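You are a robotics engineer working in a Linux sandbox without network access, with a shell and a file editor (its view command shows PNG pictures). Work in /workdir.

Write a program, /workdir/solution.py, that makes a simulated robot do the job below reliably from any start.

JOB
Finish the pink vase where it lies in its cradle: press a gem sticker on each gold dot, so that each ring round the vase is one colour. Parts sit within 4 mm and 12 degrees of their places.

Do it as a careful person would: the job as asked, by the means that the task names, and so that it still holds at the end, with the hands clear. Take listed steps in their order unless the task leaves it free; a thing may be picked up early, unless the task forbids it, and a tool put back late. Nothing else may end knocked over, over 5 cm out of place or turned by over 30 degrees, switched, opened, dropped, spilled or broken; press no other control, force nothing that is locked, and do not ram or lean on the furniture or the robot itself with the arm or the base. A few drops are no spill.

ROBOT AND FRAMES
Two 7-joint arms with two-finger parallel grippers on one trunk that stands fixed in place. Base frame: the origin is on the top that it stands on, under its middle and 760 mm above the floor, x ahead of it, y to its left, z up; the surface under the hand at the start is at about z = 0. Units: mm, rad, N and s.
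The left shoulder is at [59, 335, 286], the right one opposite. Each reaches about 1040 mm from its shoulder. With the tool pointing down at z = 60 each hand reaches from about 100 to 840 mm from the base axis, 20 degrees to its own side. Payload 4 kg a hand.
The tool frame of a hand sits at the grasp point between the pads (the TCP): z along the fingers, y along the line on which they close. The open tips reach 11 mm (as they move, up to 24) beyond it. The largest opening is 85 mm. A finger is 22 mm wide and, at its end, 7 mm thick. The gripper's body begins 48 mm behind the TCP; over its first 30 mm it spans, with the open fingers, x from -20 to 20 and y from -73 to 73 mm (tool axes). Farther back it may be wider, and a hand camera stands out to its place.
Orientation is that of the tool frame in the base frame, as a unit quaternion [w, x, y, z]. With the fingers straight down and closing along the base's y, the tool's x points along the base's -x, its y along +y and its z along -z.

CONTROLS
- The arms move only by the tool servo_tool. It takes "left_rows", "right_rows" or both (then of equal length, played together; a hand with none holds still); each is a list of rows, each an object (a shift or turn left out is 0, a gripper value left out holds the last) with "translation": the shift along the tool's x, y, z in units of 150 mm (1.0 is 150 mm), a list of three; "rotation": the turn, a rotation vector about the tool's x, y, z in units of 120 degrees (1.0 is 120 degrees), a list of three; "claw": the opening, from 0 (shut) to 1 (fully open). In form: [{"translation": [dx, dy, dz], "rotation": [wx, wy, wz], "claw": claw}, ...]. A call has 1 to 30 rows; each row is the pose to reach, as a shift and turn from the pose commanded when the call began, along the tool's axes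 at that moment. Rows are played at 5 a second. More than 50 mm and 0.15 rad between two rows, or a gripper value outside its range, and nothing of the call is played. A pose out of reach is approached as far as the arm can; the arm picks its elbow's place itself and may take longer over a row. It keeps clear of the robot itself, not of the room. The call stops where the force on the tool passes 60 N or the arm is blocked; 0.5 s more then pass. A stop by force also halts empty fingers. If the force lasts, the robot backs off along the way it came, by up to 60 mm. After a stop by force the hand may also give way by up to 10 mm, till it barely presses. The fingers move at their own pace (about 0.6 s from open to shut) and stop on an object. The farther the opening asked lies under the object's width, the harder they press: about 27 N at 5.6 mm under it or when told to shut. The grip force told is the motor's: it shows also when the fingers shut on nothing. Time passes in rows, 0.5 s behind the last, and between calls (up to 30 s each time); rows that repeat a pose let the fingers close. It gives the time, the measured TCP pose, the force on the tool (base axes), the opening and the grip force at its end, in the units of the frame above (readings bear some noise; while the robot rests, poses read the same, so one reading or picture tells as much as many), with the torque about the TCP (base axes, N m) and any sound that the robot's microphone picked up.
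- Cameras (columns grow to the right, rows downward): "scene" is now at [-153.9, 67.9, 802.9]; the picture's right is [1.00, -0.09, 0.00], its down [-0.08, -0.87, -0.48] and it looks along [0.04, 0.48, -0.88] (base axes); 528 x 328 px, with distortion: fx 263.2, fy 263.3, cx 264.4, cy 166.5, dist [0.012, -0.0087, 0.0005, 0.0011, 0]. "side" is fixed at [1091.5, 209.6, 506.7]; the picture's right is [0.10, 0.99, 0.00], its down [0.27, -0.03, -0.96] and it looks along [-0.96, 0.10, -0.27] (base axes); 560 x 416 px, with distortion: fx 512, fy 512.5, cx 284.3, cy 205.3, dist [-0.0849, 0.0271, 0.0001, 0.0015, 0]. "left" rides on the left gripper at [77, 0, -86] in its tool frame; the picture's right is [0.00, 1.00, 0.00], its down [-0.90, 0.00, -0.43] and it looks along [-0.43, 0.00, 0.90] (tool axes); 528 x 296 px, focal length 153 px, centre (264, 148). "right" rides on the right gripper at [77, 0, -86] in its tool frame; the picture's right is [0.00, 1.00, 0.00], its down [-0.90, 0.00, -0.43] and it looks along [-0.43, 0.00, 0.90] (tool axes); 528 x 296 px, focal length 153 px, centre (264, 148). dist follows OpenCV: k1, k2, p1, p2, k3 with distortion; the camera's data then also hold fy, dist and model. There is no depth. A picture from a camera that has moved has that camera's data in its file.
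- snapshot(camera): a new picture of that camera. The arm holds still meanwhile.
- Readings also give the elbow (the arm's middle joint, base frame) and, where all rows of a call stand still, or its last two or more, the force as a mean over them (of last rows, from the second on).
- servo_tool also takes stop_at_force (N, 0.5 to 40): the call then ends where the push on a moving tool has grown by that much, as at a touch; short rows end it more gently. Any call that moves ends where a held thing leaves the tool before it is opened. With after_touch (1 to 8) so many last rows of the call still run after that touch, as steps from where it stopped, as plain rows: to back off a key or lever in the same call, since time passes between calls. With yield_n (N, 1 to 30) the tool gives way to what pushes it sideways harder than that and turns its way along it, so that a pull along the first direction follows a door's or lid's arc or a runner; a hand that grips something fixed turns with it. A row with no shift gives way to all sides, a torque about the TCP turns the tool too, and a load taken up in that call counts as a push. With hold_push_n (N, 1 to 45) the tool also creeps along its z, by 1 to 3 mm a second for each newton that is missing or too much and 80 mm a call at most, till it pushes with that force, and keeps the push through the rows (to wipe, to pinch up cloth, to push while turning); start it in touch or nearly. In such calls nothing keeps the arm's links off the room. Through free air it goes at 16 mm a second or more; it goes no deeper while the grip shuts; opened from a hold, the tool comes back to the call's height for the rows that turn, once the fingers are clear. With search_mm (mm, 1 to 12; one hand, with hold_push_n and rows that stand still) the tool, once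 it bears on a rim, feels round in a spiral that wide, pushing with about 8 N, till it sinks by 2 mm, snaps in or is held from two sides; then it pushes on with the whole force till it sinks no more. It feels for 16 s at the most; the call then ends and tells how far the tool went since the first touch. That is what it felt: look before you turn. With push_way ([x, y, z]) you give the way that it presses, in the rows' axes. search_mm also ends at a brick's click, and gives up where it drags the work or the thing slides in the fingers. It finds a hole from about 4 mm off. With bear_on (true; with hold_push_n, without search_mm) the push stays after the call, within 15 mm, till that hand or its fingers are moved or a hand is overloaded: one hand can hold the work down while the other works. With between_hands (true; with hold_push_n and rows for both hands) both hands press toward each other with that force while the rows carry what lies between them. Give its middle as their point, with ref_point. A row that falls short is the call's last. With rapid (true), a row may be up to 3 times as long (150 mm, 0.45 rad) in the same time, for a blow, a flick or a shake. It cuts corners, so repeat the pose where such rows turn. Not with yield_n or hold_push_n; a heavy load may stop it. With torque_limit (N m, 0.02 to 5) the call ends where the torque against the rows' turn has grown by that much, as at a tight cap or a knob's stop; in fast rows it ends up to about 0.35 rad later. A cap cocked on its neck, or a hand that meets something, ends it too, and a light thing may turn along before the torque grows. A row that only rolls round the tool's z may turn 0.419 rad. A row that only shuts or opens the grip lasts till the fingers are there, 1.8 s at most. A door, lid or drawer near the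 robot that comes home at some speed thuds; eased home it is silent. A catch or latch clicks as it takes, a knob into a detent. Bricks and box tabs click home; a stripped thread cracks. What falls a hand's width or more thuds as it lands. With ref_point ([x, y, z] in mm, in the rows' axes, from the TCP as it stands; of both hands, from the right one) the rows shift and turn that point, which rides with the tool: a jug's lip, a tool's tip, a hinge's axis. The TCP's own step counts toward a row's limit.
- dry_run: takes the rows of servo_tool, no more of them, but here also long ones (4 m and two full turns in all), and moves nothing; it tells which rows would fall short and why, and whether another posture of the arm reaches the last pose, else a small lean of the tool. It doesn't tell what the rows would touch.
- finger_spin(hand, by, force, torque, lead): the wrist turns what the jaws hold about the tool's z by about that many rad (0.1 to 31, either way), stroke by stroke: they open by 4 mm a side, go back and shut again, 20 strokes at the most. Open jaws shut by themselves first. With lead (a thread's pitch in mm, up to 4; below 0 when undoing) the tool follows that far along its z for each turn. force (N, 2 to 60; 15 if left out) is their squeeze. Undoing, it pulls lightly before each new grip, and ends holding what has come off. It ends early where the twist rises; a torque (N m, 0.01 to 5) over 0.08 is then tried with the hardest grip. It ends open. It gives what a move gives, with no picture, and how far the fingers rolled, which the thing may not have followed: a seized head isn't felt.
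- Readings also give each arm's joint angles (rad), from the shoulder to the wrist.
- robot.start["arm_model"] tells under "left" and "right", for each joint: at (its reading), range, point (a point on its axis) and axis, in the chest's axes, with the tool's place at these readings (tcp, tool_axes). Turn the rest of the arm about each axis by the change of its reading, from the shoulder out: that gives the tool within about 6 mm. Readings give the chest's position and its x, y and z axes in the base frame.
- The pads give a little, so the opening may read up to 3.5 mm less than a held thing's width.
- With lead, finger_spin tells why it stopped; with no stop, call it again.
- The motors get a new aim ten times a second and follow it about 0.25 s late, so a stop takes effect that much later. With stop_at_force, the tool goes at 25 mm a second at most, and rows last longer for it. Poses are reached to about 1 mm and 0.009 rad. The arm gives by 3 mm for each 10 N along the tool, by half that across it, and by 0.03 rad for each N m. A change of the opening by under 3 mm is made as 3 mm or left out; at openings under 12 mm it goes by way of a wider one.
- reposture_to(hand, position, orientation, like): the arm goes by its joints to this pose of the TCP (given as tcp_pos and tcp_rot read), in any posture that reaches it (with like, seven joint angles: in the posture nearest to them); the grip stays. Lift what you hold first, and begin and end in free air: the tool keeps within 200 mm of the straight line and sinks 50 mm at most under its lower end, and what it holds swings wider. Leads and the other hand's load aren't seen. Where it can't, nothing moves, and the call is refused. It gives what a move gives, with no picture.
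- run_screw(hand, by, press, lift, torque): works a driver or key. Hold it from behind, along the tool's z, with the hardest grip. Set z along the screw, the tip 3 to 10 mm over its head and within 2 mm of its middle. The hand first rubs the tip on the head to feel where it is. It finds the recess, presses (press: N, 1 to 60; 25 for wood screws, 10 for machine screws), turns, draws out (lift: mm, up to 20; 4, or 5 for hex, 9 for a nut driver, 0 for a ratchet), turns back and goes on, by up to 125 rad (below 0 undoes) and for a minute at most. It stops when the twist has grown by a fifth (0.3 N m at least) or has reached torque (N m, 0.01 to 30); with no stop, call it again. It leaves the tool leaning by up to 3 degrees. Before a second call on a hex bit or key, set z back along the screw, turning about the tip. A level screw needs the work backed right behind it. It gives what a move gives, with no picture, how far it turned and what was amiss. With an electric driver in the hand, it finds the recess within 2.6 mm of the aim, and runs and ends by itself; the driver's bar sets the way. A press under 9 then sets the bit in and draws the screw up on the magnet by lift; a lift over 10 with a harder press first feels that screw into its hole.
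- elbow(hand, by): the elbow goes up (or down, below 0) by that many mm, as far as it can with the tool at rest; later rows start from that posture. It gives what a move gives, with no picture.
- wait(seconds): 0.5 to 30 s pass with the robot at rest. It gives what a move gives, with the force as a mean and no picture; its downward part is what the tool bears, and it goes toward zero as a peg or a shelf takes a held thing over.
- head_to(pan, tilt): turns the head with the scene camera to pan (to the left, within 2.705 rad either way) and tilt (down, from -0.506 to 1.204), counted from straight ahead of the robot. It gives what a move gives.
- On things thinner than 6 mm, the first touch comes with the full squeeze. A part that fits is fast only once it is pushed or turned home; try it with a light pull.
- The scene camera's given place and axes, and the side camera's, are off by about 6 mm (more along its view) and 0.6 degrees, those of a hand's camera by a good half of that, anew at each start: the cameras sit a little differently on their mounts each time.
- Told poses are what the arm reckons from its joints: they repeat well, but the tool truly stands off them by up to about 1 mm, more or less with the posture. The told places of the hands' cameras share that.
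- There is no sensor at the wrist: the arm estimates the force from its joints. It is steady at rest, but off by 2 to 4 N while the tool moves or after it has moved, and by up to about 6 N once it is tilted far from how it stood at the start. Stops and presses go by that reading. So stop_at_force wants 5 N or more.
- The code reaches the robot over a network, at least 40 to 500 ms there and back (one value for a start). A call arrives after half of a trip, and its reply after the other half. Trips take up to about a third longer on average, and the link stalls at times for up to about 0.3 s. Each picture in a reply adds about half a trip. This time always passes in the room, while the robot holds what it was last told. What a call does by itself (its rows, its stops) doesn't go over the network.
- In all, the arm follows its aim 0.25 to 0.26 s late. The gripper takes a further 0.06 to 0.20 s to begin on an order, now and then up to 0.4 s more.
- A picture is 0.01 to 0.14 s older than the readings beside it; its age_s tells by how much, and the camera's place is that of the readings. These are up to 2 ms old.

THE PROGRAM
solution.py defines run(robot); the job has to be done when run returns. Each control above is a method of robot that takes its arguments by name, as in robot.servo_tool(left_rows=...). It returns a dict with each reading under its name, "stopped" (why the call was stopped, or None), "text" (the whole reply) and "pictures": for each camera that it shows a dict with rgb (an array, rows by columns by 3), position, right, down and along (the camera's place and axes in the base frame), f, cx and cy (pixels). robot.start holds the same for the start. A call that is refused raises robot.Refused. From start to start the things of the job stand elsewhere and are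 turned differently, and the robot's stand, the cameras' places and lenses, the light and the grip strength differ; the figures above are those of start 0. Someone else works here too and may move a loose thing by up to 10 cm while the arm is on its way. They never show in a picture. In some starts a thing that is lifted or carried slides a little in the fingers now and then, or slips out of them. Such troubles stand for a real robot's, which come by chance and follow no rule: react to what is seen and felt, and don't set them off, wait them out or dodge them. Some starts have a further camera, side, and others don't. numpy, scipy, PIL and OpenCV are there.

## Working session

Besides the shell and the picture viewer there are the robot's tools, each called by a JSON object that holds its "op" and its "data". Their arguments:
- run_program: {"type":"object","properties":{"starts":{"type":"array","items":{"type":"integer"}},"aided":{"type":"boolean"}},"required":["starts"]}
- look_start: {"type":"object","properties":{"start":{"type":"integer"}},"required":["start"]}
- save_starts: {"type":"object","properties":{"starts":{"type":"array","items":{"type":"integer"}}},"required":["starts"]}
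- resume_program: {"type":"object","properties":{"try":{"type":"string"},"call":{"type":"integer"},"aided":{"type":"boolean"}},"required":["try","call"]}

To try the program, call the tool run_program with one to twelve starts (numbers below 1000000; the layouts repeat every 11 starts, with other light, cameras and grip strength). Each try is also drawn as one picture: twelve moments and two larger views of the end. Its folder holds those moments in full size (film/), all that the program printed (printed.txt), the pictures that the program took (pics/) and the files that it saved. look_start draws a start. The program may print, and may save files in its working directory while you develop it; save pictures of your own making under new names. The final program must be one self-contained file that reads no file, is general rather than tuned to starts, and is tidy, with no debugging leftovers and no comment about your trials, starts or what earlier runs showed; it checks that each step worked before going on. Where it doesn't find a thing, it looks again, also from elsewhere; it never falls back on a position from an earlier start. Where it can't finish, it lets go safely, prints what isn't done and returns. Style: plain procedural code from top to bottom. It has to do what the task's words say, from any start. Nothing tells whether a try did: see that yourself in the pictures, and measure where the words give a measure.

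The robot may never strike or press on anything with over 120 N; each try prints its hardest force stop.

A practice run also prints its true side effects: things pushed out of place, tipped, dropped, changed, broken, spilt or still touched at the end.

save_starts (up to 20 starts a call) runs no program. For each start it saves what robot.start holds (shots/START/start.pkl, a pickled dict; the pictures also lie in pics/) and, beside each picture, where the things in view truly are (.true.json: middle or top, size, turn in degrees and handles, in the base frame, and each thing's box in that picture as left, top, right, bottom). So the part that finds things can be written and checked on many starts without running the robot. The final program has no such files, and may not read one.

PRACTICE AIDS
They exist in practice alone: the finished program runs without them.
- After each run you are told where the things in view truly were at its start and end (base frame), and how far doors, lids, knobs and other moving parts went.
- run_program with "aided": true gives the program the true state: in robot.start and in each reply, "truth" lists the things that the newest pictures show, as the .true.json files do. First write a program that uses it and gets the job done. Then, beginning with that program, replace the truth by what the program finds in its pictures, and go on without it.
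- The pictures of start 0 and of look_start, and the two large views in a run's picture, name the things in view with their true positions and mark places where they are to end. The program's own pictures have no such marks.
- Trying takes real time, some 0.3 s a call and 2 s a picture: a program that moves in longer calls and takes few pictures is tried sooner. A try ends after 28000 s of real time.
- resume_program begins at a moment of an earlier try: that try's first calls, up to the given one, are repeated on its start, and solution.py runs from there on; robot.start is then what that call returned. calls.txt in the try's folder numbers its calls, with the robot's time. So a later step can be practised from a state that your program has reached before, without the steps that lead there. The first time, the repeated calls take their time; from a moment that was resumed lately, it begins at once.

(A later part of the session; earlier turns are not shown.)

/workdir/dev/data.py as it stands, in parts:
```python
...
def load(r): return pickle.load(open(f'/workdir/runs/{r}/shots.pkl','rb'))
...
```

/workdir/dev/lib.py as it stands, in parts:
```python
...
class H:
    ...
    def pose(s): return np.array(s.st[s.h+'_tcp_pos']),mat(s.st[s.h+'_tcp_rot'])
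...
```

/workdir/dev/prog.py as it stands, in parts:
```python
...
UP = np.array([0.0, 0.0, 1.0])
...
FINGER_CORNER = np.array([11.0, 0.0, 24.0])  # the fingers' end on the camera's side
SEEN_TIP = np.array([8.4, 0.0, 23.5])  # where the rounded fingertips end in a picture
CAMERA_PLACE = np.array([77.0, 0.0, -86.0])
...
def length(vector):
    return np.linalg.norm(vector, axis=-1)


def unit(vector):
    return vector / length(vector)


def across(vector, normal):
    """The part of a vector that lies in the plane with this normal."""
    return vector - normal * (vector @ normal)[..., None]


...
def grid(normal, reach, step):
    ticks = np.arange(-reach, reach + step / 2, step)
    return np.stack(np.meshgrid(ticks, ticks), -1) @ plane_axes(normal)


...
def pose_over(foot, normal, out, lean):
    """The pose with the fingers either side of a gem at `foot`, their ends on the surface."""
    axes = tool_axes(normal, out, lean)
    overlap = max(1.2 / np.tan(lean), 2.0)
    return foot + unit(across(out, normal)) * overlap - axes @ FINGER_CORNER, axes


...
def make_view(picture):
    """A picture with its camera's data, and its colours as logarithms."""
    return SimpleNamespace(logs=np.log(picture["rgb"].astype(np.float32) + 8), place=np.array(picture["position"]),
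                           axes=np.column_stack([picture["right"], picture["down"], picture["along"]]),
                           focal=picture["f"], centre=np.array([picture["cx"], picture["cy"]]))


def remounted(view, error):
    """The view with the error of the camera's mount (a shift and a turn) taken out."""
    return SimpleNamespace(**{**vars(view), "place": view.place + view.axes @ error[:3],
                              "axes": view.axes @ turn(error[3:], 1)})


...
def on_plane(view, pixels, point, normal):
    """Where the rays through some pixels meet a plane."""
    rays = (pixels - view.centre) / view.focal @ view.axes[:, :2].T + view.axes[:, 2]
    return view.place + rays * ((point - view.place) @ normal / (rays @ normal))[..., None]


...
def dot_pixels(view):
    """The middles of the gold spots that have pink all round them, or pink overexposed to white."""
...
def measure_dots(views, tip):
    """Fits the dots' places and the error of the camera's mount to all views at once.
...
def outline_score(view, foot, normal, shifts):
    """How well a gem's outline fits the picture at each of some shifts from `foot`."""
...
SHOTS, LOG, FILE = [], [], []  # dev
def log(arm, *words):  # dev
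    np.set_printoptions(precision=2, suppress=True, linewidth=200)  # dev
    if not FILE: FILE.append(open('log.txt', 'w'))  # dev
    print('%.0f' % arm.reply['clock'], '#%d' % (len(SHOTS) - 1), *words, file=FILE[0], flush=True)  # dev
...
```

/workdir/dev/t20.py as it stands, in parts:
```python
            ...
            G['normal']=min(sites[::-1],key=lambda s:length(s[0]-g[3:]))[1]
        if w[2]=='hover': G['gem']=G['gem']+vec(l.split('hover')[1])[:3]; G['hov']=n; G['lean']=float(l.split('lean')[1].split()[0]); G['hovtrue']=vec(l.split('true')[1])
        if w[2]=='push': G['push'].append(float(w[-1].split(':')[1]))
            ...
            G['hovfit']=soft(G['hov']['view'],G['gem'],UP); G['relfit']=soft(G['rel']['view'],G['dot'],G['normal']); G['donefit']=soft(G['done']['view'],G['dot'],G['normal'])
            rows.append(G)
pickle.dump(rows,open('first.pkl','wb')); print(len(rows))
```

```bash
cd /workdir/dev; sed -i 's/            rows.append(G)/            rows.append(G); G=dict(G,push=[])/' t20.py; python t20.py 031; python t21.py
```

```text
108
hp -0.5018518518518519 0.1298014733990745 hs 0.5370370370370371 0.7492703355033449 pr -0.033257444204329696 0.3241533597731354 tn -0.24740740740740744 0.6585286213448246
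true~hp                                  [1.86 2.47] sd 1.19 -> 1.15
true~hs                                  [ 0.78 -0.3 ] sd 1.19 -> 1.17
true~soft                                [0.63 0.26] sd 1.19 -> 1.18
true~pr                                  [ 0.62 -0.19] sd 1.19 -> 1.19
true~hp,hs,soft,pr,lean                  [ 2.55  3.   -0.36  0.27  0.   -0.11] sd 1.19 -> 1.02
true~rel                                 [0.34 0.69] sd 1.19 -> 0.75
true~done                                [0.67 0.7 ] sd 1.19 -> 0.77
true~rel,hs                              [0.2  0.74 0.23] sd 1.19 -> 0.73
true~done,hs                             [0.59 0.73 0.14] sd 1.19 -> 0.77
true~done,hs,tn                          [ 0.54  0.72  0.2  -0.08] sd 1.19 -> 0.77
done~rel                                 [-0.4   0.84] sd 1.30 -> 0.64
done~hp,hs,soft,pr,lean                  [ 1.79  2.63 -0.66  0.44  0.19 -0.09] sd 1.30 -> 1.10
rel~hp,hs,soft,pr,lean                   [ 2.37  2.72 -0.77  0.33  0.12 -0.09] sd 1.35 -> 1.13
115 hp [-0.5 -0.6 -0.5 -0.2 -0.7 -0.6 -0.6 -0.5 -0.6 -0.3] 
    hs [-0.3  0.  -0.9  0.7  0.2 -0.1  0.1 -0.4 -0.  -0.5] 
    tr [ 1.76  1.68  2.26  1.93  1.36  0.64  1.    1.16 -1.31  1.88] 
    dn [ 1.59  1.73  1.72  1.44 -0.12  0.2  -0.24  0.58 -1.27  2.23] 
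    rl [ 2.27  1.59  2.05  1.45 -0.38  0.79  0.55  0.76 -1.04  2.43]
116 hp [-0.3 -0.6 -0.3 -0.2 -0.5 -0.4 -0.3 -0.4 -0.4 -0.5 -0.4] 
    hs [1.1 0.8 1.6 1.4 1.1 0.9 1.1 1.2 1.3 0.5 0.6] 
    tr [ 1.59 -1.18  1.55 -0.15 -0.14  0.95  1.11 -2.54  0.5  -2.61  0.93] 
    dn [ 1.05 -3.36 -0.66 -0.27 -3.49 -0.38 -0.81 -3.66 -1.62 -3.42 -0.03] 
    rl [ 1.86 -2.2   0.05 -0.22 -2.09  1.2   0.04 -2.87 -0.3  -2.95  0.83]
117 hp [-0.6 -0.4 -0.6 -0.7 -0.1 -0.6 -0.4 -0.6 -0.3 -0.4 -0.3] 
    hs [-0.4 -0.5 -0.4 -0.6  0.9  0.4  0.3  1.1 -0.   0.4  0. ] 
    tr [ 0.46  1.45 -1.18  1.35  1.13 -0.53  2.19  1.02  0.32  0.61  1.45] 
    dn [ 0.75  1.82 -1.43 -0.7   0.91 -1.12  1.85  0.48 -0.69  1.    1.33] 
    rl [ 0.75  1.58 -1.14 -0.24  0.59 -1.29  2.27  0.27  1.16 -0.31  1.57]
118 hp [-0.5 -0.7 -0.5 -0.6 -0.5 -0.5 -0.4 -0.7 -0.6 -0.6 -0.6] 
    hs [-0.   0.8  1.2  1.3  0.7  1.7  1.8  1.3  1.1  0.6  0.4] 
    tr [-0.17 -2.24  2.1   3.   -2.37  0.46  2.16 -1.29  0.39 -1.1   0.95] 
    dn [-0.39 -2.64  0.73  0.38 -2.45 -0.14  1.21 -2.44 -1.34 -1.82 -0.5 ] 
    rl [ 0.58 -2.58  1.16  0.58 -1.78  0.19  1.63 -1.61 -0.96 -0.71 -0.32]
119 hp [-0.6 -0.4 -0.4 -0.5 -0.4 -0.7 -0.6 -0.6 -0.5] 
    hs [0.6 0.9 0.7 0.6 0.8 0.5 0.9 0.7 1. ] 
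    tr [-0.14  0.28 -0.34  0.58  2.46 -0.36 -0.69 -0.02  0.32] 
    dn [-0.73  0.14 -1.8   1.08  1.35 -0.92 -0.79 -0.39  1.01] 
    rl [-1.93 -0.44 -2.46  1.08  1.42 -1.3   0.33 -1.38  0.76]
120 hp [-0.5 -0.6 -0.5 -0.7 -0.5 -0.6 -0.4 -0.5 -0.4 -0.6 -0.6] 
    hs [0.6 0.5 0.2 0.8 1.2 1.1 1.8 0.9 1.1 1.6 0.7] 
    tr [-0.84  2.08  0.2   1.03  1.95  1.39  0.81 -0.09  1.74 -0.8  -1.32] 
    dn [-0.36  2.15 -0.52  0.65 -0.4   1.45  0.16 -1.44  0.32 -0.47 -0.59] 
    rl [ 0.16  2.31  0.57  1.04  0.89  2.73  0.76  0.12  0.59 -1.63  0.94]
121 hp [-0.7 -0.7 -0.6 -0.3 -0.5 -0.8 -0.6 -0.4 -0.6 -0.6 -0.5] 
    hs [ 0.3  0.   0.4  1.1  0.8  0.3  0.9  2.8 -0.   0.9  0.5] 
    tr [0.7  0.67 1.4  2.42 2.59 1.32 0.68 0.62 0.41 0.65 0.71] 
    dn [ 1.1   0.39  0.2   0.03  2.38  0.64  0.39 -0.43 -0.53  0.31  1.52] 
    rl [ 1.65  1.08  0.79  1.01  2.63  1.29  0.76 -1.12  0.73  0.07  1.82]
122 hp [-0.5 -0.2 -0.5 -0.4 -0.6 -0.6 -0.5 -0.3 -0.5 -0.4 -0.7] 
    hs [-1.1 -0.7 -0.8 -0.2 -1.  -1.  -0.3 -0.6 -0.  -0.8 -1.7] 
    tr [ 1.67  1.11  1.72  1.43 -1.    2.31  1.07  2.5   0.9   2.27  1.64] 
    dn [ 1.52  0.33  1.11 -0.3  -1.05  1.69  0.7   1.26 -0.4   1.56  1.52] 
    rl [ 2.37  0.73  2.5   0.07 -0.13  2.76  1.55  1.84  1.16  1.84  2.94]
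123 hp [-0.7 -0.4 -0.6] 
    hs [-0.3  0.3  0.3] 
    tr [-1.37  1.15 -0.61] 
    dn [ 0.14  1.23 -0.47] 
    rl [-0.21  1.04 -1.01]
124 hp [-0.5 -0.5 -0.4 -0.4 -0.4 -0.6 -0.3 -0.6 -0.4 -0.5 -0.5] 
    hs [0.4 1.  0.9 0.9 1.2 1.8 1.7 1.5 1.6 1.3 0.8] 
    tr [ 0.29 -1.12  0.96  1.51  1.36 -0.06  0.09 -0.79  0.2  -1.12 -0.4 ] 
    dn [ 1.15 -0.58 -0.3  -1.09  1.14 -1.66 -0.59 -1.84  0.06 -1.92 -0.48] 
    rl [ 2.04 -0.54  0.82  0.66  1.07 -0.2   0.05 -1.69 -0.28 -2.22 -0.6 ]
125 hp [-0.5 -0.5 -0.5 -0.5 -0.5 -0.4 -0.6 -0.6 -0.6] 
    hs [-0.1  0.5  0.8  0.6  0.7  0.4  1.2  0.7  0.3] 
    tr [1.77 0.57 2.31 1.04 0.85 0.13 0.43 0.47 0.97] 
    dn [ 1.89 -0.99 -0.49  0.2  -0.2  -1.33 -1.22  0.36  0.29] 
    rl [ 2.58  0.72  0.75  1.94  0.56 -0.34 -0.33  0.64  0.34]
```

```bash
cd /workdir/dev; cat > t22.py <<'E'
import pickle,numpy as np
from prog import *
np.set_printoptions(precision=2,suppress=True,linewidth=200)
G=pickle.load(open('first.pkl','rb'))
def reg(name,y,*cols):
    A=np.column_stack([np.ones(len(y))]+list(cols)); c=np.linalg.lstsq(A,y,rcond=None)[0]; print('%-40s'%name,c,'sd %.2f -> %.2f'%(y.std(),(y-A@c).std()))
a=lambda f: np.array([f(g) for g in G])
def soft(view,foot,normal,T=0.05,reach=5):
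    sh=grid(normal,reach,0.5).reshape(-1,3); s=outline_score(view,foot,normal,sh); w=np.exp((s-s.max())/(T*s.max())); return foot+w@sh/w.sum(),s.max()
for g in G:
    y=abs(g['dot'][1]); ty=434.5+23.5*round((y-434.5)/23.5); g['doterr']=y-ty
    C=np.array(g['done']['truth']); c=C[np.argmin(length(C-g['dot']))]; g['miss']=abs(c[1])-ty
    # in hand
    place,axes=g['carry']['pose']; lean=np.radians(g['lean'])
    ref=pose_over(np.zeros(3),UP,np.array([1.,0,0]),lean); local=ref[1].T@(-UP*1.0-ref[0]); nl=ref[1].T@UP
    foot=place+axes@local; n=axes@nl
    f,s=soft(g['carry']['view'],foot,n); g['inh']=(f-foot)@g['axis']; g['inl']=(f-foot)@np.cross(n,g['axis']); g['ins']=s
    C=np.array(g['carry']['truth']); c=C[np.argmin(length(C-foot))]; g['inh_true']=(c-n*5.35-foot)@g['axis']
pickle.dump(G,open('first2.pkl','wb'))
miss=a(lambda g:g['miss']); de=a(lambda g:g['doterr']); inh=a(lambda g:g['inh']); it=a(lambda g:g['inh_true']); hs=a(lambda g:g['push'][-1]); hp=a(lambda g:g['push'][0])
rel=a(lambda g:(g['relfit'][0]-g['dot'])@g['axis']); don=a(lambda g:(g['donefit'][0]-g['dot'])@g['axis']); hv=a(lambda g:g['hovtrue'][1]); white=a(lambda g:g['hovfit'][1]<1.7)
print('miss',miss.mean(),miss.std(),miss.min(),miss.max(),'doterr',de.mean(),de.std(),'inh',inh.mean(),inh.std(),'inl',a(lambda g:g['inl']).mean(),a(lambda g:g['inl']).std())
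reg('miss~doterr',miss,de); reg('miss~inh',miss,inh); reg('miss~inh,hs',miss,inh,hs); reg('miss~inh_true',miss,it); reg('miss~rel',miss,rel); reg('miss~done',miss,don);reg('miss~rel,hs',miss,rel,hs); reg('miss~done,hs',miss,don,hs); reg('miss~hv',miss,hv); reg('doterr~hs',de,hs); reg('rel~inh',rel,inh); reg('done~inh',don,inh)
c=~white; reg('col miss~inh',miss[c],inh[c]); reg('col miss~done',miss[c],don[c]); reg('col miss~done,hs',miss[c],don[c],hs[c]); reg('col miss~inh,hs',miss[c],inh[c],hs[c]); reg('col miss~rel,hs',miss[c],rel[c],hs[c])
for s in sorted({g['st'] for g in G}):
    m=a(lambda g:g['st'])==s; print(s,'miss',miss[m],'\n    inh',inh[m],'\n    ins',a(lambda g:g['ins'])[m],'\n    de ',de[m],'\n    inner',a(lambda g:abs(g['gem'][1])<330)[m]*1)
E
python t22.py
```

```text
miss 0.37037037037037035 1.2006371193892926 -3.5 2.5 doterr -0.25259259259259026 0.43146900315766906 inh 0.5035391131791029 1.1206220928981319 inl -0.32914388043448484 0.4237638823881657
miss~doterr                              [0.51 0.55] sd 1.20 -> 1.18
miss~inh                                 [0.15 0.43] sd 1.20 -> 1.10
miss~inh,hs                              [ 0.53  0.86 -1.1 ] sd 1.20 -> 0.87
miss~inh_true                            [-0.25  1.  ] sd 1.20 -> 0.70
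miss~rel                                 [0.09 0.69] sd 1.20 -> 0.76
miss~done                                [0.42 0.75] sd 1.20 -> 0.69
miss~rel,hs                              [-0.01  0.73  0.16] sd 1.20 -> 0.75
miss~done,hs                             [0.36 0.78 0.11] sd 1.20 -> 0.69
miss~hv                                  [-0.21  0.93] sd 1.20 -> 0.78
doterr~hs                                [-0.22 -0.06] sd 0.43 -> 0.43
rel~inh                                  [0.27 0.26] sd 1.35 -> 1.32
done~inh                                 [-0.23  0.34] sd 1.30 -> 1.24
col miss~inh                             [0.13 0.36] sd 1.13 -> 1.07
col miss~done                            [0.34 0.77] sd 1.13 -> 0.55
col miss~done,hs                         [0.31 0.78 0.06] sd 1.13 -> 0.55
col miss~inh,hs                          [ 0.49  0.87 -1.19] sd 1.13 -> 0.77
col miss~rel,hs                          [-0.01  0.67  0.06] sd 1.13 -> 0.67
115 miss [ 1.5  2.   2.5  2.   1.   0.5  0.5  1.  -1.   1.5] 
    inh [ 0.24  0.75 -0.17  2.34 -0.93 -0.65 -0.56  0.26 -1.37  0.62] 
    ins [2.73 2.67 2.81 1.65 1.73 2.91 2.9  2.79 2.53 2.69] 
    de  [-0.26  0.32  0.24  0.07 -0.36 -0.14 -0.51 -0.16  0.31 -0.38] 
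    inner [0 1 0 0 1 0 0 1 1 0]
116 miss [ 0.5 -2.   0.5 -1.  -1.   0.5  0.5 -3.   0.  -3.5  0.5] 
    inh [ 1.43 -0.98  2.11  1.94 -0.21  1.13  0.91  0.29  0.73 -0.68  1.4 ] 
    ins [2.61 2.41 2.7  1.48 1.47 2.61 2.6  2.21 2.41 2.24 2.57] 
    de  [-1.07 -0.81 -1.04 -0.87 -0.85 -0.44 -0.61 -0.47 -0.48 -0.9  -0.42] 
    inner [0 1 0 0 1 0 0 1 1 1 0]
117 miss [ 0.5  1.  -1.5  1.   1.  -0.5  1.5  1.   0.   0.5  1.5] 
    inh [-0.18 -1.39 -0.89 -0.57  1.5   0.08  0.08  1.69 -2.1   0.28  0.03] 
    ins [2.78 2.45 2.78 1.73 1.64 2.84 2.72 2.6  2.44 2.64 2.58] 
    de  [ 0.04 -0.45 -0.32 -0.35 -0.16  0.   -0.67 -0.05 -0.31 -0.15  0.06] 
    inner [0 1 0 0 1 0 0 1 1 0 1]
118 miss [-0.5 -3.   1.5  2.  -3.  -0.5  1.5 -2.   0.  -1.5  0.5] 
    inh [-0.57 -1.37  2.37  0.67 -1.42  0.61  2.62 -0.41  0.79 -0.95  1.29] 
    ins [2.74 2.63 2.9  1.75 1.63 2.82 2.83 2.53 2.72 2.76 2.75] 
    de  [-0.33 -0.76 -0.61 -1.01 -0.62 -0.96 -0.66 -0.71 -0.38 -0.41 -0.44] 
    inner [0 1 0 0 1 0 0 1 1 1 0]
119 miss [0.  0.5 0.  1.  2.5 0.  0.  0.5 0.5] 
    inh [-0.15  0.57  0.13  0.06  1.61  0.41  0.78 -0.47  0.56] 
    ins [2.42 2.69 2.72 1.46 2.71 2.48 2.56 2.59 2.68] 
    de  [0.15 0.22 0.34 0.41 0.04 0.36 0.68 0.51 0.18] 
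    inner [1 0 0 0 0 1 1 0 0]
120 miss [-0.5  2.   0.5  1.   2.   1.5  0.5  0.   2.  -0.5 -0.5] 
    inh [0.09 1.98 1.03 2.14 2.06 0.93 1.47 0.68 2.07 1.48 0.21] 
    ins [2.76 2.55 2.59 1.64 1.64 2.73 2.79 2.36 2.61 2.66 2.57] 
    de  [ 0.35 -0.08  0.3  -0.04  0.05  0.12 -0.31  0.1   0.25  0.3   0.82] 
    inner [0 1 0 0 1 0 0 1 1 0 1]
121 miss [0.5 0.  0.5 2.  2.  0.5 0.5 0.  0.  0.5 0.5] 
    inh [ 0.2  -0.6  -0.26  1.55  3.6  -0.71  0.68  4.27  0.38  1.75  0.65] 
    ins [2.74 2.54 2.74 1.85 1.75 2.81 2.82 2.51 2.76 2.76 2.62] 
    de  [-0.2  -0.67 -0.91 -0.42 -0.59 -0.82 -0.18 -0.63 -0.41 -0.15 -0.21] 
    inner [0 1 0 0 1 0 0 1 1 0 1]
122 miss [ 1.5  1.   1.5  1.  -2.   1.5  0.5  2.   0.   1.5  1.5] 
    inh [-0.42 -0.47 -0.29 -0.35 -2.52 -0.23  0.    0.38  0.48  0.19  0.12] 
    ins [2.81 2.6  2.87 1.81 1.55 2.89 2.82 2.67 2.73 2.76 2.71] 
    de  [-0.17 -0.1  -0.21 -0.43 -1.   -0.8  -0.57 -0.5  -0.9  -0.77 -0.14] 
    inner [0 1 0 0 1 0 0 1 1 1 0]
123 miss [-0.5  2.   0. ] 
    inh [-1.49  2.2   0.29] 
    ins [2.86 2.62 2.67] 
    de  [0.88 0.85 0.62] 
    inner [0 1 1]
124 miss [ 0.5 -1.   0.5  1.   1.  -0.5 -0.5 -1.   0.  -1.5 -0.5] 
    inh [ 1.07  1.9   0.26  0.08  1.48  1.32  1.25  0.94  0.97 -0.26  0.19] 
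    ins [2.8  2.44 2.7  1.69 1.54 2.84 2.68 2.74 2.53 2.7  2.41] 
    de  [ 0.2   0.12 -0.46 -0.52 -0.38 -0.46 -0.58 -0.23 -0.19 -0.39 -0.09] 
    inner [0 1 0 0 1 0 0 1 1 1 0]
125 miss [1.5 0.5 2.  0.5 0.5 0.  0.  0.5 0.5] 
    inh [ 1.1   0.71  0.16  0.96  0.74  0.35  1.99  1.45 -0.08] 
    ins [2.73 2.78 1.64 2.83 2.67 2.53 2.64 2.52 2.6 ] 
    de  [-0.27 -0.06 -0.31 -0.54 -0.35 -0.14 -0.43  0.03 -0.47] 
    inner [0 0 0 0 0 1 1 1 0]
```

```bash
cd /workdir; grep -B1 -E " hover " runs/031_start116/log.txt | cut -c1-200 | grep -v '^--'; grep -B1 -E " hover " runs/031_start118/log.txt | cut -c1-200 | grep -v '^--'
```

```text
104 #13 travel miss 0.7 [ 19. 708.  70.] [-1.4  0.8  0.4  1.7 -0.3  1.1  0.3]
104 #14 hover [ 0.  -0.5  0. ] [0.61 0.79] 2.64 lean 20 true [-0.73  0.04 -0.35]
149 #17 travel miss 0.8 [ 41. 179.  70.] [ 0.9  0.5 -0.6  2.4  0.1  0.6 -0.7]
149 #18 hover [ 0.5 -0.5  0. ] [-0.78  0.62] 2.31 lean 24 true [-0.13 -1.   -0.35]
232 #25 travel miss 0.7 [ 70. 754.  70.] [-1.3  0.8  0.4  1.5 -0.3  1.2  0.2]
232 #26 hover [-1.  0.  0.] [-0.84 -0.55] 2.58 lean 20 true [-0.2   0.62 -0.35]
272 #29 travel miss 0.4 [ 66. 704.  70.] [-1.3  0.7  0.4  1.7 -0.3  1.1  0.3]
272 #30 hover [-1.  0.  0.] [ 0.19 -0.21] 1.01 lean 20 true [-0.72  0.13 -0.35]
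318 #33 travel miss 0.5 [ 86. 170.  70.] [ 0.8  0.6 -0.7  2.4  0.4  0.7 -0.6]
318 #34 hover [-4.  -3.5  0. ] [ 0.22 -0.27] 0.75 lean 20 true [ 4.77 -1.39 -0.35]
321 #34 travel miss 0.3 [ 82. 167.  70.] [ 0.8  0.5 -0.6  2.4  0.3  0.6 -0.7]
321 #35 hover [6. 6. 0.] [ 0.21 -0.25] 0.77 lean 20 true [-3.45  0.87 -0.35]
324 #35 travel miss 0.1 [ 88. 173.  70.] [ 0.8  0.6 -0.7  2.4  0.4  0.7 -0.7]
324 #36 hover [-2. -4.  0.] [ 0.22 -0.25] 0.77 lean 20 true [ 0.32 -1.19 -0.35]
478 #56 travel miss 0.1 [ 22. 757.  70.] [-1.6  0.8  0.1  1.5 -0.1  1.2  0.1]
478 #57 hover [-0.5  0.   0. ] [-0.82 -0.57] 2.68 lean 20 true [-0.61  0.15 -0.35]
520 #60 travel miss 0.3 [112. 700.  70.] [-1.4  0.7  0.1  1.7 -0.   1.1  0. ]
520 #61 hover [0.5 0.5 0. ] [-0.79 -0.61] 2.53 lean 20 true [-0.07  0.21 -0.35]
565 #64 travel miss 0.4 [ 96. 216.  70.] [ 0.7  0.7 -0.8  2.4  0.5  0.8 -0.7]
565 #65 hover [ 0. -1.  0.] [-0.74  0.67] 2.21 lean 28 true [ 0.32 -1.7  -0.35]
648 #72 travel miss 0.4 [142. 208.  70.] [ 0.4  0.6 -0.8  2.4  0.5  0.7 -0.7]
648 #73 hover [0. 0. 0.] [-0.77  0.64] 2.25 lean 22 true [ 0.36 -0.02 -0.35]
697 #76 travel miss 1.0 [ 54. 224.  70.] [ 0.6  0.7 -0.8  2.4  0.3  0.7 -0.8]
697 #77 hover [-0.5 -0.5  0. ] [0.63 0.78] 2.40 lean 34 true [ 0.29 -0.69 -0.35]
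778 #84 travel miss 0.8 [116. 750.  70.] [-1.4  0.8 -0.   1.5  0.   1.2 -0. ]
778 #85 hover [0.  0.5 0. ] [0.63 0.77] 2.43 lean 20 true [ 0.49  0.64 -0.35]
100 #13 travel miss 0.6 [   6. -754.   70.] [-1.4  0.8  0.4  1.5 -0.3  1.2  0.3]
100 #14 hover [ 0. -1.  0.] [0.53 0.85] 2.72 lean 20 true [-0.22 -0.34 -0.35]
152 #17 travel miss 0.3 [   8. -180.   70.] [ 1.6  0.7 -0.9  2.4  0.8  0.9 -0.5]
153 #18 hover [-0.5  0.   0. ] [-0.79  0.61] 2.54 lean 24 true [-0.37 -0.58 -0.35]
229 #25 travel miss 0.7 [ 100. -756.   70.] [-1.2  0.9  0.5  1.5 -0.4  1.2  0.3]
229 #26 hover [0. 1. 0.] [-0.88 -0.47] 2.74 lean 20 true [-0.33  1.61 -0.35]
270 #29 travel miss 0.7 [  54. -705.   70.] [-1.3  0.8  0.5  1.7 -0.3  1.1  0.4]
270 #30 hover [0.5 1.5 0. ] [ 0.09 -0.1 ] 0.96 lean 20 true [-0.65  1.65 -0.35]
316 #33 travel miss 0.5 [  72. -148.   70.] [ 0.8  0.5 -0.5  2.4  0.1  0.6 -0.7]
316 #34 hover [0.5 1.  0. ] [ 0.04 -0.04] 0.98 lean 20 true [-1.23 -1.51 -0.35]
388 #41 travel miss 0.4 [  53. -755.   70.] [-1.3  0.8  0.4  1.5 -0.3  1.2  0.3]
388 #42 hover [ 0.5 -0.5  0. ] [-0.88 -0.48] 2.71 lean 20 true [ 0.32  0.13 -0.35]
428 #45 travel miss 0.3 [   7. -704.   70.] [-1.4  0.8  0.5  1.7 -0.3  1.1  0.3]
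428 #46 hover [0.5 0.5 0. ] [-0.88 -0.48] 2.72 lean 20 true [ 0.48  1.08 -0.35]
474 #49 travel miss 0.6 [  57. -194.   70.] [ 0.8  0.6 -0.5  2.4  0.1  0.6 -0.6]
474 #50 hover [0. 1. 0.] [-0.78  0.62] 2.75 lean 28 true [-0.73 -1.26 -0.35]
553 #57 travel miss 1.0 [ 115. -163.   70.] [ 0.8  0.5 -0.6  2.4  0.4  0.7 -0.5]
553 #58 hover [0. 0. 0.] [-0.78  0.63] 2.54 lean 20 true [-0.79 -0.19 -0.35]
600 #61 travel miss 0.3 [  99. -209.   70.] [ 0.8  0.6 -0.6  2.4  0.4  0.7 -0.5]
600 #62 hover [-0.5  1.   0. ] [0.52 0.85] 2.61 lean 26 true [-0.62 -1.3  -0.35]
642 #65 travel miss 0.4 [ 101. -706.   70.] [-1.2  0.8  0.4  1.7 -0.3  1.1  0.3]
642 #66 hover [0. 1. 0.] [0.55 0.84] 2.69 lean 20 true [-0.36  1.61 -0.35]
```

```bash
cd /workdir/dev; sed -i "s/if w\[2\]=='hover': G\['gem'\]=/if w[2]=='hover': G['gem0']=G['gem']; G['gem']=/" t20.py; python t20.py 031; python t22.py >/dev/null; cat > t23.py <<'E'
import pickle,numpy as np
from prog import *
np.set_printoptions(precision=2,suppress=True,linewidth=200)
G=pickle.load(open('first2.pkl','rb'))
def reg(name,y,*cols):
    A=np.column_stack([np.ones(len(y))]+list(cols)); c=np.linalg.lstsq(A,y,rcond=None)[0]; print('%-40s'%name,c,'sd %.2f -> %.2f'%(y.std(),(y-A@c).std()))
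a=lambda f: np.array([f(g) for g in G])
out=lambda g: unit(across(g['hov']['pose'][1][:,0],UP))
def tipmiss(pose,foot,normal,o,lean):
    p,ax=pose_over(foot,normal,o,np.radians(lean)); return (pose[0]+pose[1]@FINGER_CORNER-p-ax@FINGER_CORNER)@o
ph=a(lambda g:tipmiss(g['hov']['pose'],g['gem0'],UP,out(g),g['lean']))
pr=a(lambda g:tipmiss(g['rel']['pose'],g['dot'],g['normal'],g['axis'],g['lean']))
pd=a(lambda g:tipmiss(g['done']['pose'],g['dot'],g['normal'],g['axis'],g['lean']))
miss=a(lambda g:g['miss']); de=a(lambda g:g['doterr']); hv=a(lambda g:g['hovtrue'][1]); inner=a(lambda g:abs(g['gem'][1])<330); it=a(lambda g:g['inh_true'])
ds=a(lambda g:(g['hovfit'][0]-g['gem'])@out(g)); hv2=hv-ds
print('ph',ph.mean(),ph.std(),'pr',pr.mean(),pr.std(),'pd',pd.mean(),pd.std())
reg('pr~de',pr,de); reg('pd~de',pd,de); reg('hv~ph',hv2,ph); reg('miss~hv,de,ph,pr',miss,hv,de,ph,pr);reg('miss~ds,ph,pr',miss,ds,ph,pr); reg('inh_true~hv,de,ph',it,hv,de,ph)
for s in sorted({g['st'] for g in G}):
    m=a(lambda g:g['st'])==s
    print(s,'outer: hv %.2f ph %.2f miss %.2f'%(hv2[m&~inner].mean(),ph[m&~inner].mean(),(miss-ds)[m&~inner].mean()),'| inner: hv %.2f ph %.2f miss %.2f'%(hv2[m&inner].mean(),ph[m&inner].mean(),(miss-ds)[m&inner].mean()),'| de %.2f pr %.2f pd %.2f'%(de[m].mean(),pr[m].mean(),pd[m].mean()))
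E
python t23.py
```

```text
108
ph -0.23502395841273607 0.31571550057836245 pr -0.03807263009249096 0.31706921756928147 pd -0.049838503355332485 0.28178320407841523
pr~de                                    [-0.07 -0.11] sd 0.32 -> 0.31
pd~de                                    [-0.04  0.04] sd 0.28 -> 0.28
hv~ph                                    [ 0.57 -0.33] sd 1.13 -> 1.12
miss~hv,de,ph,pr                         [-0.07  0.96  0.55  0.21 -0.55] sd 1.20 -> 0.72
miss~ds,ph,pr                            [ 0.35  0.28 -0.04 -0.33] sd 1.20 -> 1.18
inh_true~hv,de,ph                        [ 0.09  0.87 -0.03  0.1 ] sd 0.97 -> 0.47
115 outer: hv 2.02 ph -0.37 miss 1.83 | inner: hv 0.80 ph -0.01 miss 0.81 | de -0.09 pr -0.04 pd -0.11
116 outer: hv 0.24 ph -0.20 miss 0.20 | inner: hv -0.91 ph -0.31 miss -1.89 | de -0.72 pr -0.03 pd -0.06
117 outer: hv 0.38 ph -0.21 miss 0.08 | inner: hv 1.20 ph -0.34 miss 0.90 | de -0.21 pr 0.08 pd -0.05
118 outer: hv 0.70 ph -0.15 miss 0.49 | inner: hv -0.77 ph -0.25 miss -1.70 | de -0.63 pr -0.01 pd -0.07
119 outer: hv -0.39 ph -0.20 miss 0.35 | inner: hv 0.27 ph -0.13 miss 0.24 | de 0.32 pr -0.27 pd -0.24
120 outer: hv -0.18 ph -0.18 miss 0.14 | inner: hv 0.69 ph -0.46 miss 1.08 | de 0.17 pr -0.04 pd 0.03
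121 outer: hv 1.35 ph -0.21 miss 1.13 | inner: hv 1.53 ph -0.45 miss 0.70 | de -0.47 pr 0.07 pd 0.06
122 outer: hv 2.04 ph -0.21 miss 1.41 | inner: hv 1.66 ph -0.01 miss 0.63 | de -0.51 pr -0.06 pd 0.01
123 outer: hv -0.75 ph -0.36 miss -0.02 | inner: hv 1.74 ph -0.36 miss 1.14 | de 0.78 pr -0.18 pd 0.03
124 outer: hv 0.12 ph -0.41 miss 0.06 | inner: hv 0.11 ph -0.42 miss -0.40 | de -0.27 pr -0.15 pd -0.06
125 outer: hv 0.80 ph 0.01 miss 0.70 | inner: hv 0.97 ph 0.03 miss 0.17 | de -0.28 pr 0.10 pd -0.09
```

```bash
cd /workdir/dev; cat > t24.py <<'E'
import pickle,numpy as np
from prog import *
np.set_printoptions(precision=2,suppress=True,linewidth=200)
G=pickle.load(open('first2.pkl','rb'))
a=lambda f: np.array([f(g) for g in G])
def inhand(g):
    place,axes=g['carry']['pose']; C=np.array(g['carry']['truth']); c=C[np.argmin(length(C-place-axes@[8,0,18]))]; return axes.T@(c-place)
def hoverr(g):
    C=np.array(g['hov']['truth']); c=C[np.argmin(length(C-g['gem']))]; return (c-g['hovfit'][0])[:2]
I=a(inhand); Hh=a(hoverr); inner=a(lambda g:abs(g['gem'][1])<330); st=a(lambda g:g['st']); sg=a(lambda g:np.sign(g['normal'][0]))
dx=a(lambda g:g['dot'][0]-(85 if g['dot'][1]>0 else 15)-np.sign(g['normal'][0])*16.07); dy=a(lambda g:g['doterr']*np.sign(g['dot'][1])); dz=a(lambda g:g['dot'][2]-102.8)
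for s in np.unique(st):
    m=st==s
    print(s,'L' if G[np.flatnonzero(m)[0]]['dot'][1]>0 else 'R','inhand y +x: %.2f -x: %.2f'%(I[m&(sg>0),1].mean(),I[m&(sg<0),1].mean()),'hover(true-meas) outer',Hh[m&~inner].mean(0),'inner',Hh[m&inner].mean(0),'dot true-meas',-np.array([dx[m].mean(),dy[m].mean(),dz[m].mean()]), 'mount',)
E
python t24.py
```

```text
115 R inhand y +x: -0.22 -x: -0.00 hover(true-meas) outer [ 0.75 -1.95] inner [0.07 0.78] dot true-meas [ 0.43 -0.09 -0.9 ] mount
116 L inhand y +x: 0.08 -x: 0.12 hover(true-meas) outer [0.45 0.27] inner [0.06 1.03] dot true-meas [0.07 0.72 0.19] mount
117 L inhand y +x: -0.30 -x: -0.60 hover(true-meas) outer [-1.48  0.47] inner [ 0.37 -1.35] dot true-meas [-1.43  0.21 -0.65] mount
118 R inhand y +x: 0.16 -x: 0.04 hover(true-meas) outer [-0.03 -0.72] inner [ 0.25 -0.96] dot true-meas [-0.15 -0.63 -0.15] mount
119 R inhand y +x: -0.09 -x: -0.62 hover(true-meas) outer [1.48 0.46] inner [0.19 0.33] dot true-meas [ 0.77  0.32 -0.04] mount
120 L inhand y +x: -0.08 -x: -0.09 hover(true-meas) outer [-0.34 -0.22] inner [ 0.54 -0.49] dot true-meas [-0.38 -0.17 -0.08] mount
121 L inhand y +x: 0.07 -x: 0.04 hover(true-meas) outer [-0.09  1.36] inner [ 1.08 -1.15] dot true-meas [-0.48  0.47 -0.35] mount
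122 R inhand y +x: 0.09 -x: 0.65 hover(true-meas) outer [-0.32 -2.03] inner [1.06 1.1 ] dot true-meas [-0.49 -0.51 -1.74] mount
123 L inhand y +x: 0.14 -x: nan hover(true-meas) outer [-0.33 -0.73] inner [ 0.68 -1.61] dot true-meas [-1.12 -0.78 -0.31] mount
124 L inhand y +x: -0.20 -x: 0.06 hover(true-meas) outer [-0.21  0.11] inner [ 0.81 -0.13] dot true-meas [-0.31  0.27  0.2 ] mount
125 R inhand y +x: -0.14 -x: 0.11 hover(true-meas) outer [ 0.22 -0.77] inner [-0.23  1.01] dot true-meas [-0.19 -0.28 -0.52] mount/workdir/dev/t24.py:14: RuntimeWarning: Mean of empty slice.
  print(s,'L' if G[np.flatnonzero(m)[0]]['dot'][1]>0 else 'R','inhand y +x: %.2f -x: %.2f'%(I[m&(sg>0),1].mean(),I[m&(sg<0),1].mean()),'hover(true-meas) outer',Hh[m&~inner].mean(0),'inner',Hh[m&inner].mean(0),'dot true-meas',-np.array([dx[m].mean(),dy[m].mean(),dz[m].mean()]), 'mount',)
numpy/_core/_methods.py:144: RuntimeWarning: invalid value encountered in scalar divide
  ret = ret.dtype.type(ret / rcount)
```

```bash
cd /workdir/dev; cat > t25.py <<'E'
import pickle,numpy as np,sys
from prog import *
np.set_printoptions(precision=2,suppress=True,linewidth=200)
for st in (116,118,123):
    S=pickle.load(open(f'../runs/031_start{st}/shots.pkl','rb'))
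    print(st)
    for i,s in enumerate(S[:36]):
        p,ax=s['pose']; v=make_view(s['pic'])
        if i%2==0: print(i,s['tag'],p.round(),ax.T@(v.place-p),np.degrees(Rotation.from_matrix(ax.T@v.axes).as_rotvec()))
E
python t25.py
```

```text
116
0 look_at [ 78. 522. 296.] [ 76.33   0.25 -86.22] [-19.84 -19.95  88.43]
2 look_at [ 85. 475. 256.] [ 76.13  -0.16 -85.89] [-19.92 -19.98  88.35]
4 look_at [136. 465. 192.] [ 76.31   0.27 -85.71] [-19.84 -19.95  88.41]
6 look_at [ 35. 464. 193.] [ 76.1   -0.17 -85.9 ] [-19.97 -19.99  88.4 ]
8 look_at [ 70. 694. 150.] [ 76.6   -0.45 -86.  ] [-19.92 -20.    88.4 ]
10 look_at [ 70. 694. 150.] [ 76.49   0.43 -85.8 ] [-20.07 -20.02  88.42]
12 look_at [ 90. 216. 165.] [ 77.29   0.32 -86.06] [-20.01 -20.03  88.33]
14 hover_over_gem [ 20. 708.  70.] [ 76.25  -0.36 -85.9 ] [-19.99 -20.01  88.39]
16 stick [110. 434. 124.] [ 76.58  -0.12 -85.91] [-19.92 -19.97  88.33]
18 hover_over_gem [ 41. 180.  71.] [ 77.24   0.22 -86.06] [-20.06 -20.    88.3 ]
20 stick [110. 460. 125.] [ 76.24  -0.01 -85.8 ] [-19.93 -19.96  88.35]
22 take_again [112. 459. 128.] [ 76.52  -0.02 -85.83] [-19.92 -20.07  88.32]
24 stick [110. 460. 125.] [ 76.56   0.02 -85.83] [-19.95 -20.06  88.26]
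26 hover_over_gem [ 69. 753.  70.] [ 76.46  -0.   -86.16] [-19.83 -20.    88.44]
28 stick [111. 481. 126.] [ 76.22   0.02 -85.9 ] [-19.92 -20.04  88.27]
30 hover_over_gem [ 66. 704.  70.] [ 76.52  -0.09 -85.65] [-19.91 -20.01  88.33]
32 stick [ 59. 505. 125.] [ 76.4   -0.07 -85.63] [-19.96 -20.09  88.36]
34 hover_over_gem [ 86. 170.  70.] [ 77.41   0.41 -86.25] [-20.01 -20.05  88.42]
118
0 look_at [  14. -494.  296.] [ 76.5    0.47 -86.77] [-20.09 -20.06  88.24]
2 look_at [  13. -479.  256.] [ 76.59   0.56 -86.51] [-20.07 -19.98  88.39]
4 look_at [ -38. -470.  192.] [ 76.51   0.06 -86.45] [-20.09 -20.09  88.37]
6 look_at [  62. -468.  193.] [ 76.35   0.22 -86.33] [-20.07 -20.01  88.25]
8 look_at [  58. -717.  150.] [ 76.38   0.06 -86.36] [-20.   -20.13  88.36]
10 look_at [  58. -718.  150.] [ 76.6    0.57 -86.65] [-20.1  -19.97  88.3 ]
12 look_at [  64. -217.  165.] [ 77.15  -0.6  -86.82] [-19.98 -19.98  88.31]
14 hover_over_gem [   6. -753.   70.] [ 76.35   0.17 -86.57] [-20.03 -20.02  88.36]
16 stick [ -10. -436.  124.] [ 76.22   0.01 -86.47] [-20.1  -19.98  88.41]
18 hover_over_gem [   8. -180.   70.] [ 76.89   0.53 -86.83] [-19.93 -19.89  88.42]
20 stick [ -10. -460.  125.] [ 76.02   0.17 -86.7 ] [-20.03 -20.07  88.3 ]
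22 take_again [ -12. -460.  130.] [ 76.49   0.04 -86.38] [-20.03 -20.1   88.3 ]
24 stick [ -10. -460.  125.] [ 76.22   0.2  -86.53] [-20.07 -19.99  88.33]
26 hover_over_gem [ 101. -755.   70.] [ 75.97   0.22 -86.36] [-20.04 -20.03  88.33]
28 stick [ -10. -483.  126.] [ 76.25   0.19 -86.6 ] [-20.07 -20.05  88.41]
30 hover_over_gem [  55. -705.   70.] [ 76.05   0.4  -86.59] [-20.   -20.08  88.4 ]
32 stick [ -10. -505.  125.] [ 76.4    0.37 -86.22] [-20.07 -20.09  88.43]
34 hover_over_gem [  72. -149.   71.] [ 76.51  -0.43 -86.49] [-19.93 -19.91  88.35]
123
0 look_at [ 65. 517. 296.] [ 77.44   0.45 -85.6 ] [-19.84 -20.02  88.36]
2 look_at [ 89. 485. 256.] [ 77.75   0.1  -85.68] [-19.96 -19.97  88.38]
4 look_at [140. 475. 193.] [ 77.48   0.19 -86.22] [-19.88 -19.92  88.34]
6 look_at [ 40. 474. 192.] [ 77.36   0.39 -85.98] [-19.82 -20.01  88.47]
8 look_at [ 76. 708. 150.] [ 76.96   0.55 -85.89] [-19.95 -19.92  88.44]
10 look_at [ 76. 709. 150.] [ 77.53  -0.23 -86.1 ] [-19.87 -20.03  88.42]
12 look_at [ 69. 208. 165.] [ 76.31  -0.52 -85.7 ] [-20.09 -20.05  88.39]
14 hover_over_gem [ 83. 766.  70.] [ 77.42   0.29 -86.51] [-19.87 -19.91  88.45]
16 stick [111. 437. 125.] [ 77.59   0.37 -86.15] [-20.01 -19.98  88.37]
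18 hover_over_gem [126. 201.  70.] [ 76.35  -0.5  -85.58] [-20.05 -20.1   88.38]
20 stick [111. 460. 125.] [ 77.7    0.39 -86.16] [-19.94 -19.88  88.33]
22 hover_over_gem [ 86. 715.  70.] [ 77.55  -0.01 -86.3 ] [-19.82 -19.93  88.4 ]
24 stick [111. 483. 125.] [ 77.7    0.27 -86.29] [-19.84 -19.96  88.44]
26 hover_over_dot [125. 483. 160.] [ 77.29   0.23 -86.24] [-19.85 -19.94  88.43]
28 stick [126. 484. 160.] [ 77.37   0.27 -85.95] [-20.04 -19.99  88.38]
30 hover_over_dot [125. 483. 160.] [ 77.39   0.23 -86.27] [-19.88 -19.85  88.45]
32 stick [125. 483. 160.] [ 77.5    0.48 -86.05] [-19.91 -20.04  88.31]
34 hover_over_dot [125. 484. 160.] [ 77.51   0.28 -86.39] [-19.93 -19.89  88.34]
```

```bash
cd /workdir/dev; cat > t26.py <<'E'
import pickle,numpy as np,sys
import prog as P
from prog import *
np.set_printoptions(precision=2,suppress=True,linewidth=200)
G=pickle.load(open('first2.pkl','rb'))
a=lambda f: np.array([f(g) for g in G])
def soft(view,foot,normal,T=0.05,reach=5):
    sh=grid(normal,reach,0.5).reshape(-1,3); s=outline_score(view,foot,normal,sh); w=np.exp((s-s.max())/(T*s.max())); return foot+w@sh/w.sum(),s.max()
NOM=Rotation.from_rotvec(np.radians([-19.98,-20.0,88.36])).as_matrix()
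def view_of(s,mode):
    v=make_view(s['pic']); p,ax=s['pose']
    if mode>=1: v.place=p+ax@CAMERA_PLACE
    if mode>=2: v.axes=ax@NOM
    return v
res={}
for st in sorted({g['st'] for g in G}):
    S=pickle.load(open(f'../runs/031_start{st}/shots.pkl','rb'))
    log_=open(f'../runs/031_start{st}/log.txt').read().split('\n'); n=int([l for l in log_ if ' fine ' in l][0].split()[1][1:])
    byclock={(tuple(s['pose'][0]),s['tag']):s for s in S}
    for mode in (0,1,2):
        views=[view_of(s,mode) for s in S[n-5:n+1]]; p,ax=S[n]['pose']
        dots,err=measure_dots(views,p+ax@SEEN_TIP); info=P.LOG.pop()
        y=abs(dots[:,1]); de=y-(434.5+23.5*np.round((y-434.5)/23.5))
        print(st,mode,info[3],info[4],info[5],info[7],'dot dy %.2f dz %.2f'%(de.mean(),dots[:,2].mean()-102.8))
        for g in G:
            if g['st']!=st: continue
            out=unit(across(g['hov']['pose'][1][:,0],UP))
            V=lambda k,t: remounted(view_of(byclock[(tuple(g[k]['pose'][0]),t)],mode),err)
            f,_=soft(V('hov','hover_over_gem'),g['gem'],UP)
            d0=dots[np.argmin(length(dots-g['dot']))]; v=V('carry','hover_over_dot'); ds=on_plane(v,dot_pixels(v),d0,g['normal']); d=ds[np.argmin(length(ds-d0))]
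            g['m%d'%mode]=g['miss']+(g['gem']-f)@out+(d-g['dot'])@g['axis']
            g['done%d'%mode]=(soft(V('done','stick'),d,g['normal'])[0]-d)@g['axis']
            g['h%d'%mode]=g['push'][-1]-(d-g['dot'])@g['normal']
            g['dd%d'%mode]=(d-d0)@g['axis']
pickle.dump(G,open('first3.pkl','wb'))
inner=a(lambda g:abs(g['gem'][1])<330); st=a(lambda g:g['st'])
for mode in (0,1,2):
    m=a(lambda g:g['m%d'%mode]); h=a(lambda g:g['h%d'%mode]); print(mode,m.mean(),m.std(),m.min(),m.max(),'h',h.mean(),h.std(),'corr',np.corrcoef(m,h)[0,1]); print('  outer',np.array([m[(st==s)&~inner].mean() for s in np.unique(st)]),'\n  inner',np.array([m[(st==s)&inner].mean() for s in np.unique(st)]))
    e=a(lambda g:g['done%d'%mode]-g['miss']); print('  done err',e.mean(),e.std(),e.min(),e.max())
E
python t26.py
```

```text
115 0 rms 0.06 [-1.56  1.05 -5.95] [-0.27 -0.26  0.14] sway 0.3 dot dy 0.30 dz 0.93
115 1 rms 0.06 [-1.69  0.97 -4.67] [-0.3  -0.24  0.17] sway 0.3 dot dy -0.36 dz 0.11
115 2 rms 0.06 [-1.44  1.07 -5.62] [-0.24 -0.3   0.23] sway 0.5 dot dy -0.11 dz 0.25
116 0 rms 0.06 [-0.17 -1.88 -7.21] [-0.2   0.19  0.13] sway 0.4 dot dy -0.67 dz -0.16
116 1 rms 0.06 [ 0.42 -1.45 -7.4 ] [-0.21  0.16  0.1 ] sway 0.3 dot dy -0.15 dz 0.41
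116 2 rms 0.07 [ 0.18 -1.44 -7.67] [-0.16  0.21  0.14] sway 0.5 dot dy -0.12 dz 0.25
117 0 rms 0.05 [0.24 3.53 1.5 ] [-0.21 -0.02 -0.21] sway 0.4 dot dy 0.05 dz 0.73
117 1 rms 0.05 [-0.52  3.    3.65] [-0.27  0.03 -0.18] sway 0.5 dot dy -0.82 dz 0.55
117 2 rms 0.05 [-0.34  3.21  3.23] [-0.2   0.07 -0.13] sway 0.4 dot dy -0.56 dz 0.68
118 0 rms 0.05 [ 0.91  3.41 -5.69] [-0.18 -0.03 -0.05] sway 0.3 dot dy -0.69 dz 0.14
118 1 rms 0.05 [ 1.25  4.19 -6.37] [-0.15 -0.04 -0.08] sway 0.2 dot dy -0.42 dz 0.01
118 2 rms 0.05 [ 1.3   4.33 -6.41] [-0.1  -0.01 -0.15] sway 0.3 dot dy -0.14 dz 0.13
119 0 rms 0.06 [-1.41  1.27  3.27] [-0.36  0.37  0.12] sway 0.5 dot dy 1.06 dz 0.06
119 1 rms 0.06 [-1.41  1.36  3.03] [-0.35  0.37  0.11] sway 0.4 dot dy 0.83 dz -1.01
119 2 rms 0.07 [-1.47  0.95  3.45] [-0.41  0.39  0.08] sway 0.3 dot dy 0.70 dz -0.75
120 0 rms 0.05 [-0.42  1.53 -2.45] [-0.01 -0.02  0.11] sway 0.4 dot dy 0.31 dz 0.14
120 1 rms 0.05 [-1.01  1.66 -2.39] [-0.03  0.01  0.18] sway 0.3 dot dy -0.30 dz -0.07
120 2 rms 0.05 [-0.84  1.66 -2.3 ] [0.01 0.   0.16] sway 0.3 dot dy -0.13 dz 0.14
121 0 rms 0.06 [ 3.45 -4.59  0.03] [-0.23  0.1   0.11] sway 0.3 dot dy -0.37 dz 0.40
121 1 rms 0.06 [ 3.12 -4.86  0.22] [-0.25  0.11  0.12] sway 0.3 dot dy -0.47 dz 0.28
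121 2 rms 0.07 [ 3.2  -4.8   0.22] [-0.25  0.16  0.24] sway 0.3 dot dy -0.39 dz 0.36
122 0 rms 0.06 [ 1.38  3.18 -0.52] [-0.37  0.03  0.27] sway 0.5 dot dy -0.78 dz 1.85
122 1 rms 0.06 [ 2.08  3.01 -0.19] [-0.39 -0.01  0.22] sway 0.3 dot dy -0.51 dz 1.21
122 2 rms 0.06 [ 2.11  3.13 -0.1 ] [-0.37 -0.04  0.17] sway 0.3 dot dy -0.71 dz 1.19
123 0 rms 0.04 [-2.22  3.8   2.17] [ 0.19 -0.02 -0.06] sway 0.6 dot dy 0.97 dz 0.51
123 1 rms 0.04 [-2.86  3.37  3.1 ] [ 0.15  0.02 -0.  ] sway 0.4 dot dy 0.21 dz 0.05
123 2 rms 0.04 [-3.15  3.07  3.61] [0.09 0.05 0.07] sway 0.3 dot dy -0.14 dz -0.01
124 0 rms 0.06 [-1.49  0.3   2.02] [-0.14 -0.    0.17] sway 0.4 dot dy 0.17 dz -0.08
124 1 rms 0.06 [-2.52  0.4   2.43] [-0.16  0.06  0.21] sway 0.3 dot dy -0.50 dz -0.17
124 2 rms 0.06 [-2.35  0.41  1.72] [-0.2   0.13  0.19] sway 0.2 dot dy -0.04 dz 0.04
125 0 rms 0.06 [ 1.18 -0.09  0.5 ] [-0.48 -0.07  0.01] sway 0.2 dot dy -0.28 dz 0.56
125 1 rms 0.06 [ 0.87  0.21 -0.01] [-0.47 -0.04  0.02] sway 0.2 dot dy -0.48 dz 0.42
125 2 rms 0.06 [ 0.93  0.14 -0.05] [-0.47  0.02  0.05] sway 0.4 dot dy -0.26 dz 0.34
0 0.3540483655403521 1.1198131806315976 -3.4545116744784625 3.031818542918339 h 0.5195880876737924 0.7363191823223085 corr -0.24237763564560616
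  outer [ 1.42  0.16  0.02  0.41  0.38  0.15  0.82  1.44 -0.02  0.17  0.68] 
  inner [ 0.77 -1.9   0.88 -1.68  0.24  1.12  0.69  0.66  1.17 -0.25  0.21]
  done err -0.41683899816382286 0.74515571252803 -2.411375950757474 1.0322236385189854
1 -0.14010350326543713 1.0874460583410017 -3.120612985263949 3.9044732641181144 h 0.8024449276048041 0.6467288600656089 corr -0.12245459130515937
  outer [ 0.79  0.55 -0.33  0.28 -0.69 -0.23  0.7   0.93 -0.78 -0.29  0.79] 
  inner [-0.64 -0.18 -0.67 -1.25 -1.37  0.08 -0.45 -0.07 -0.63 -1.25 -0.8 ]
  done err -0.48081866287381597 0.7734676667279947 -2.6430582335646022 1.1677660625057342
2 -0.014613028571931738 1.006230618924938 -2.337877947494679 3.245472403484323 h 0.7121380677654129 0.6132432769878667 corr -0.10812492811379634
  outer [ 0.86  0.39 -0.12  0.27 -0.57 -0.14  0.81  0.86 -0.9   0.18  0.54] 
  inner [-0.51 -0.71 -0.22 -0.78 -1.67  0.37  0.02  0.04 -1.17 -0.46 -0.32]
  done err -0.4208305521507647 0.7215055324340921 -2.4000938779302032 1.3520201971911092
```

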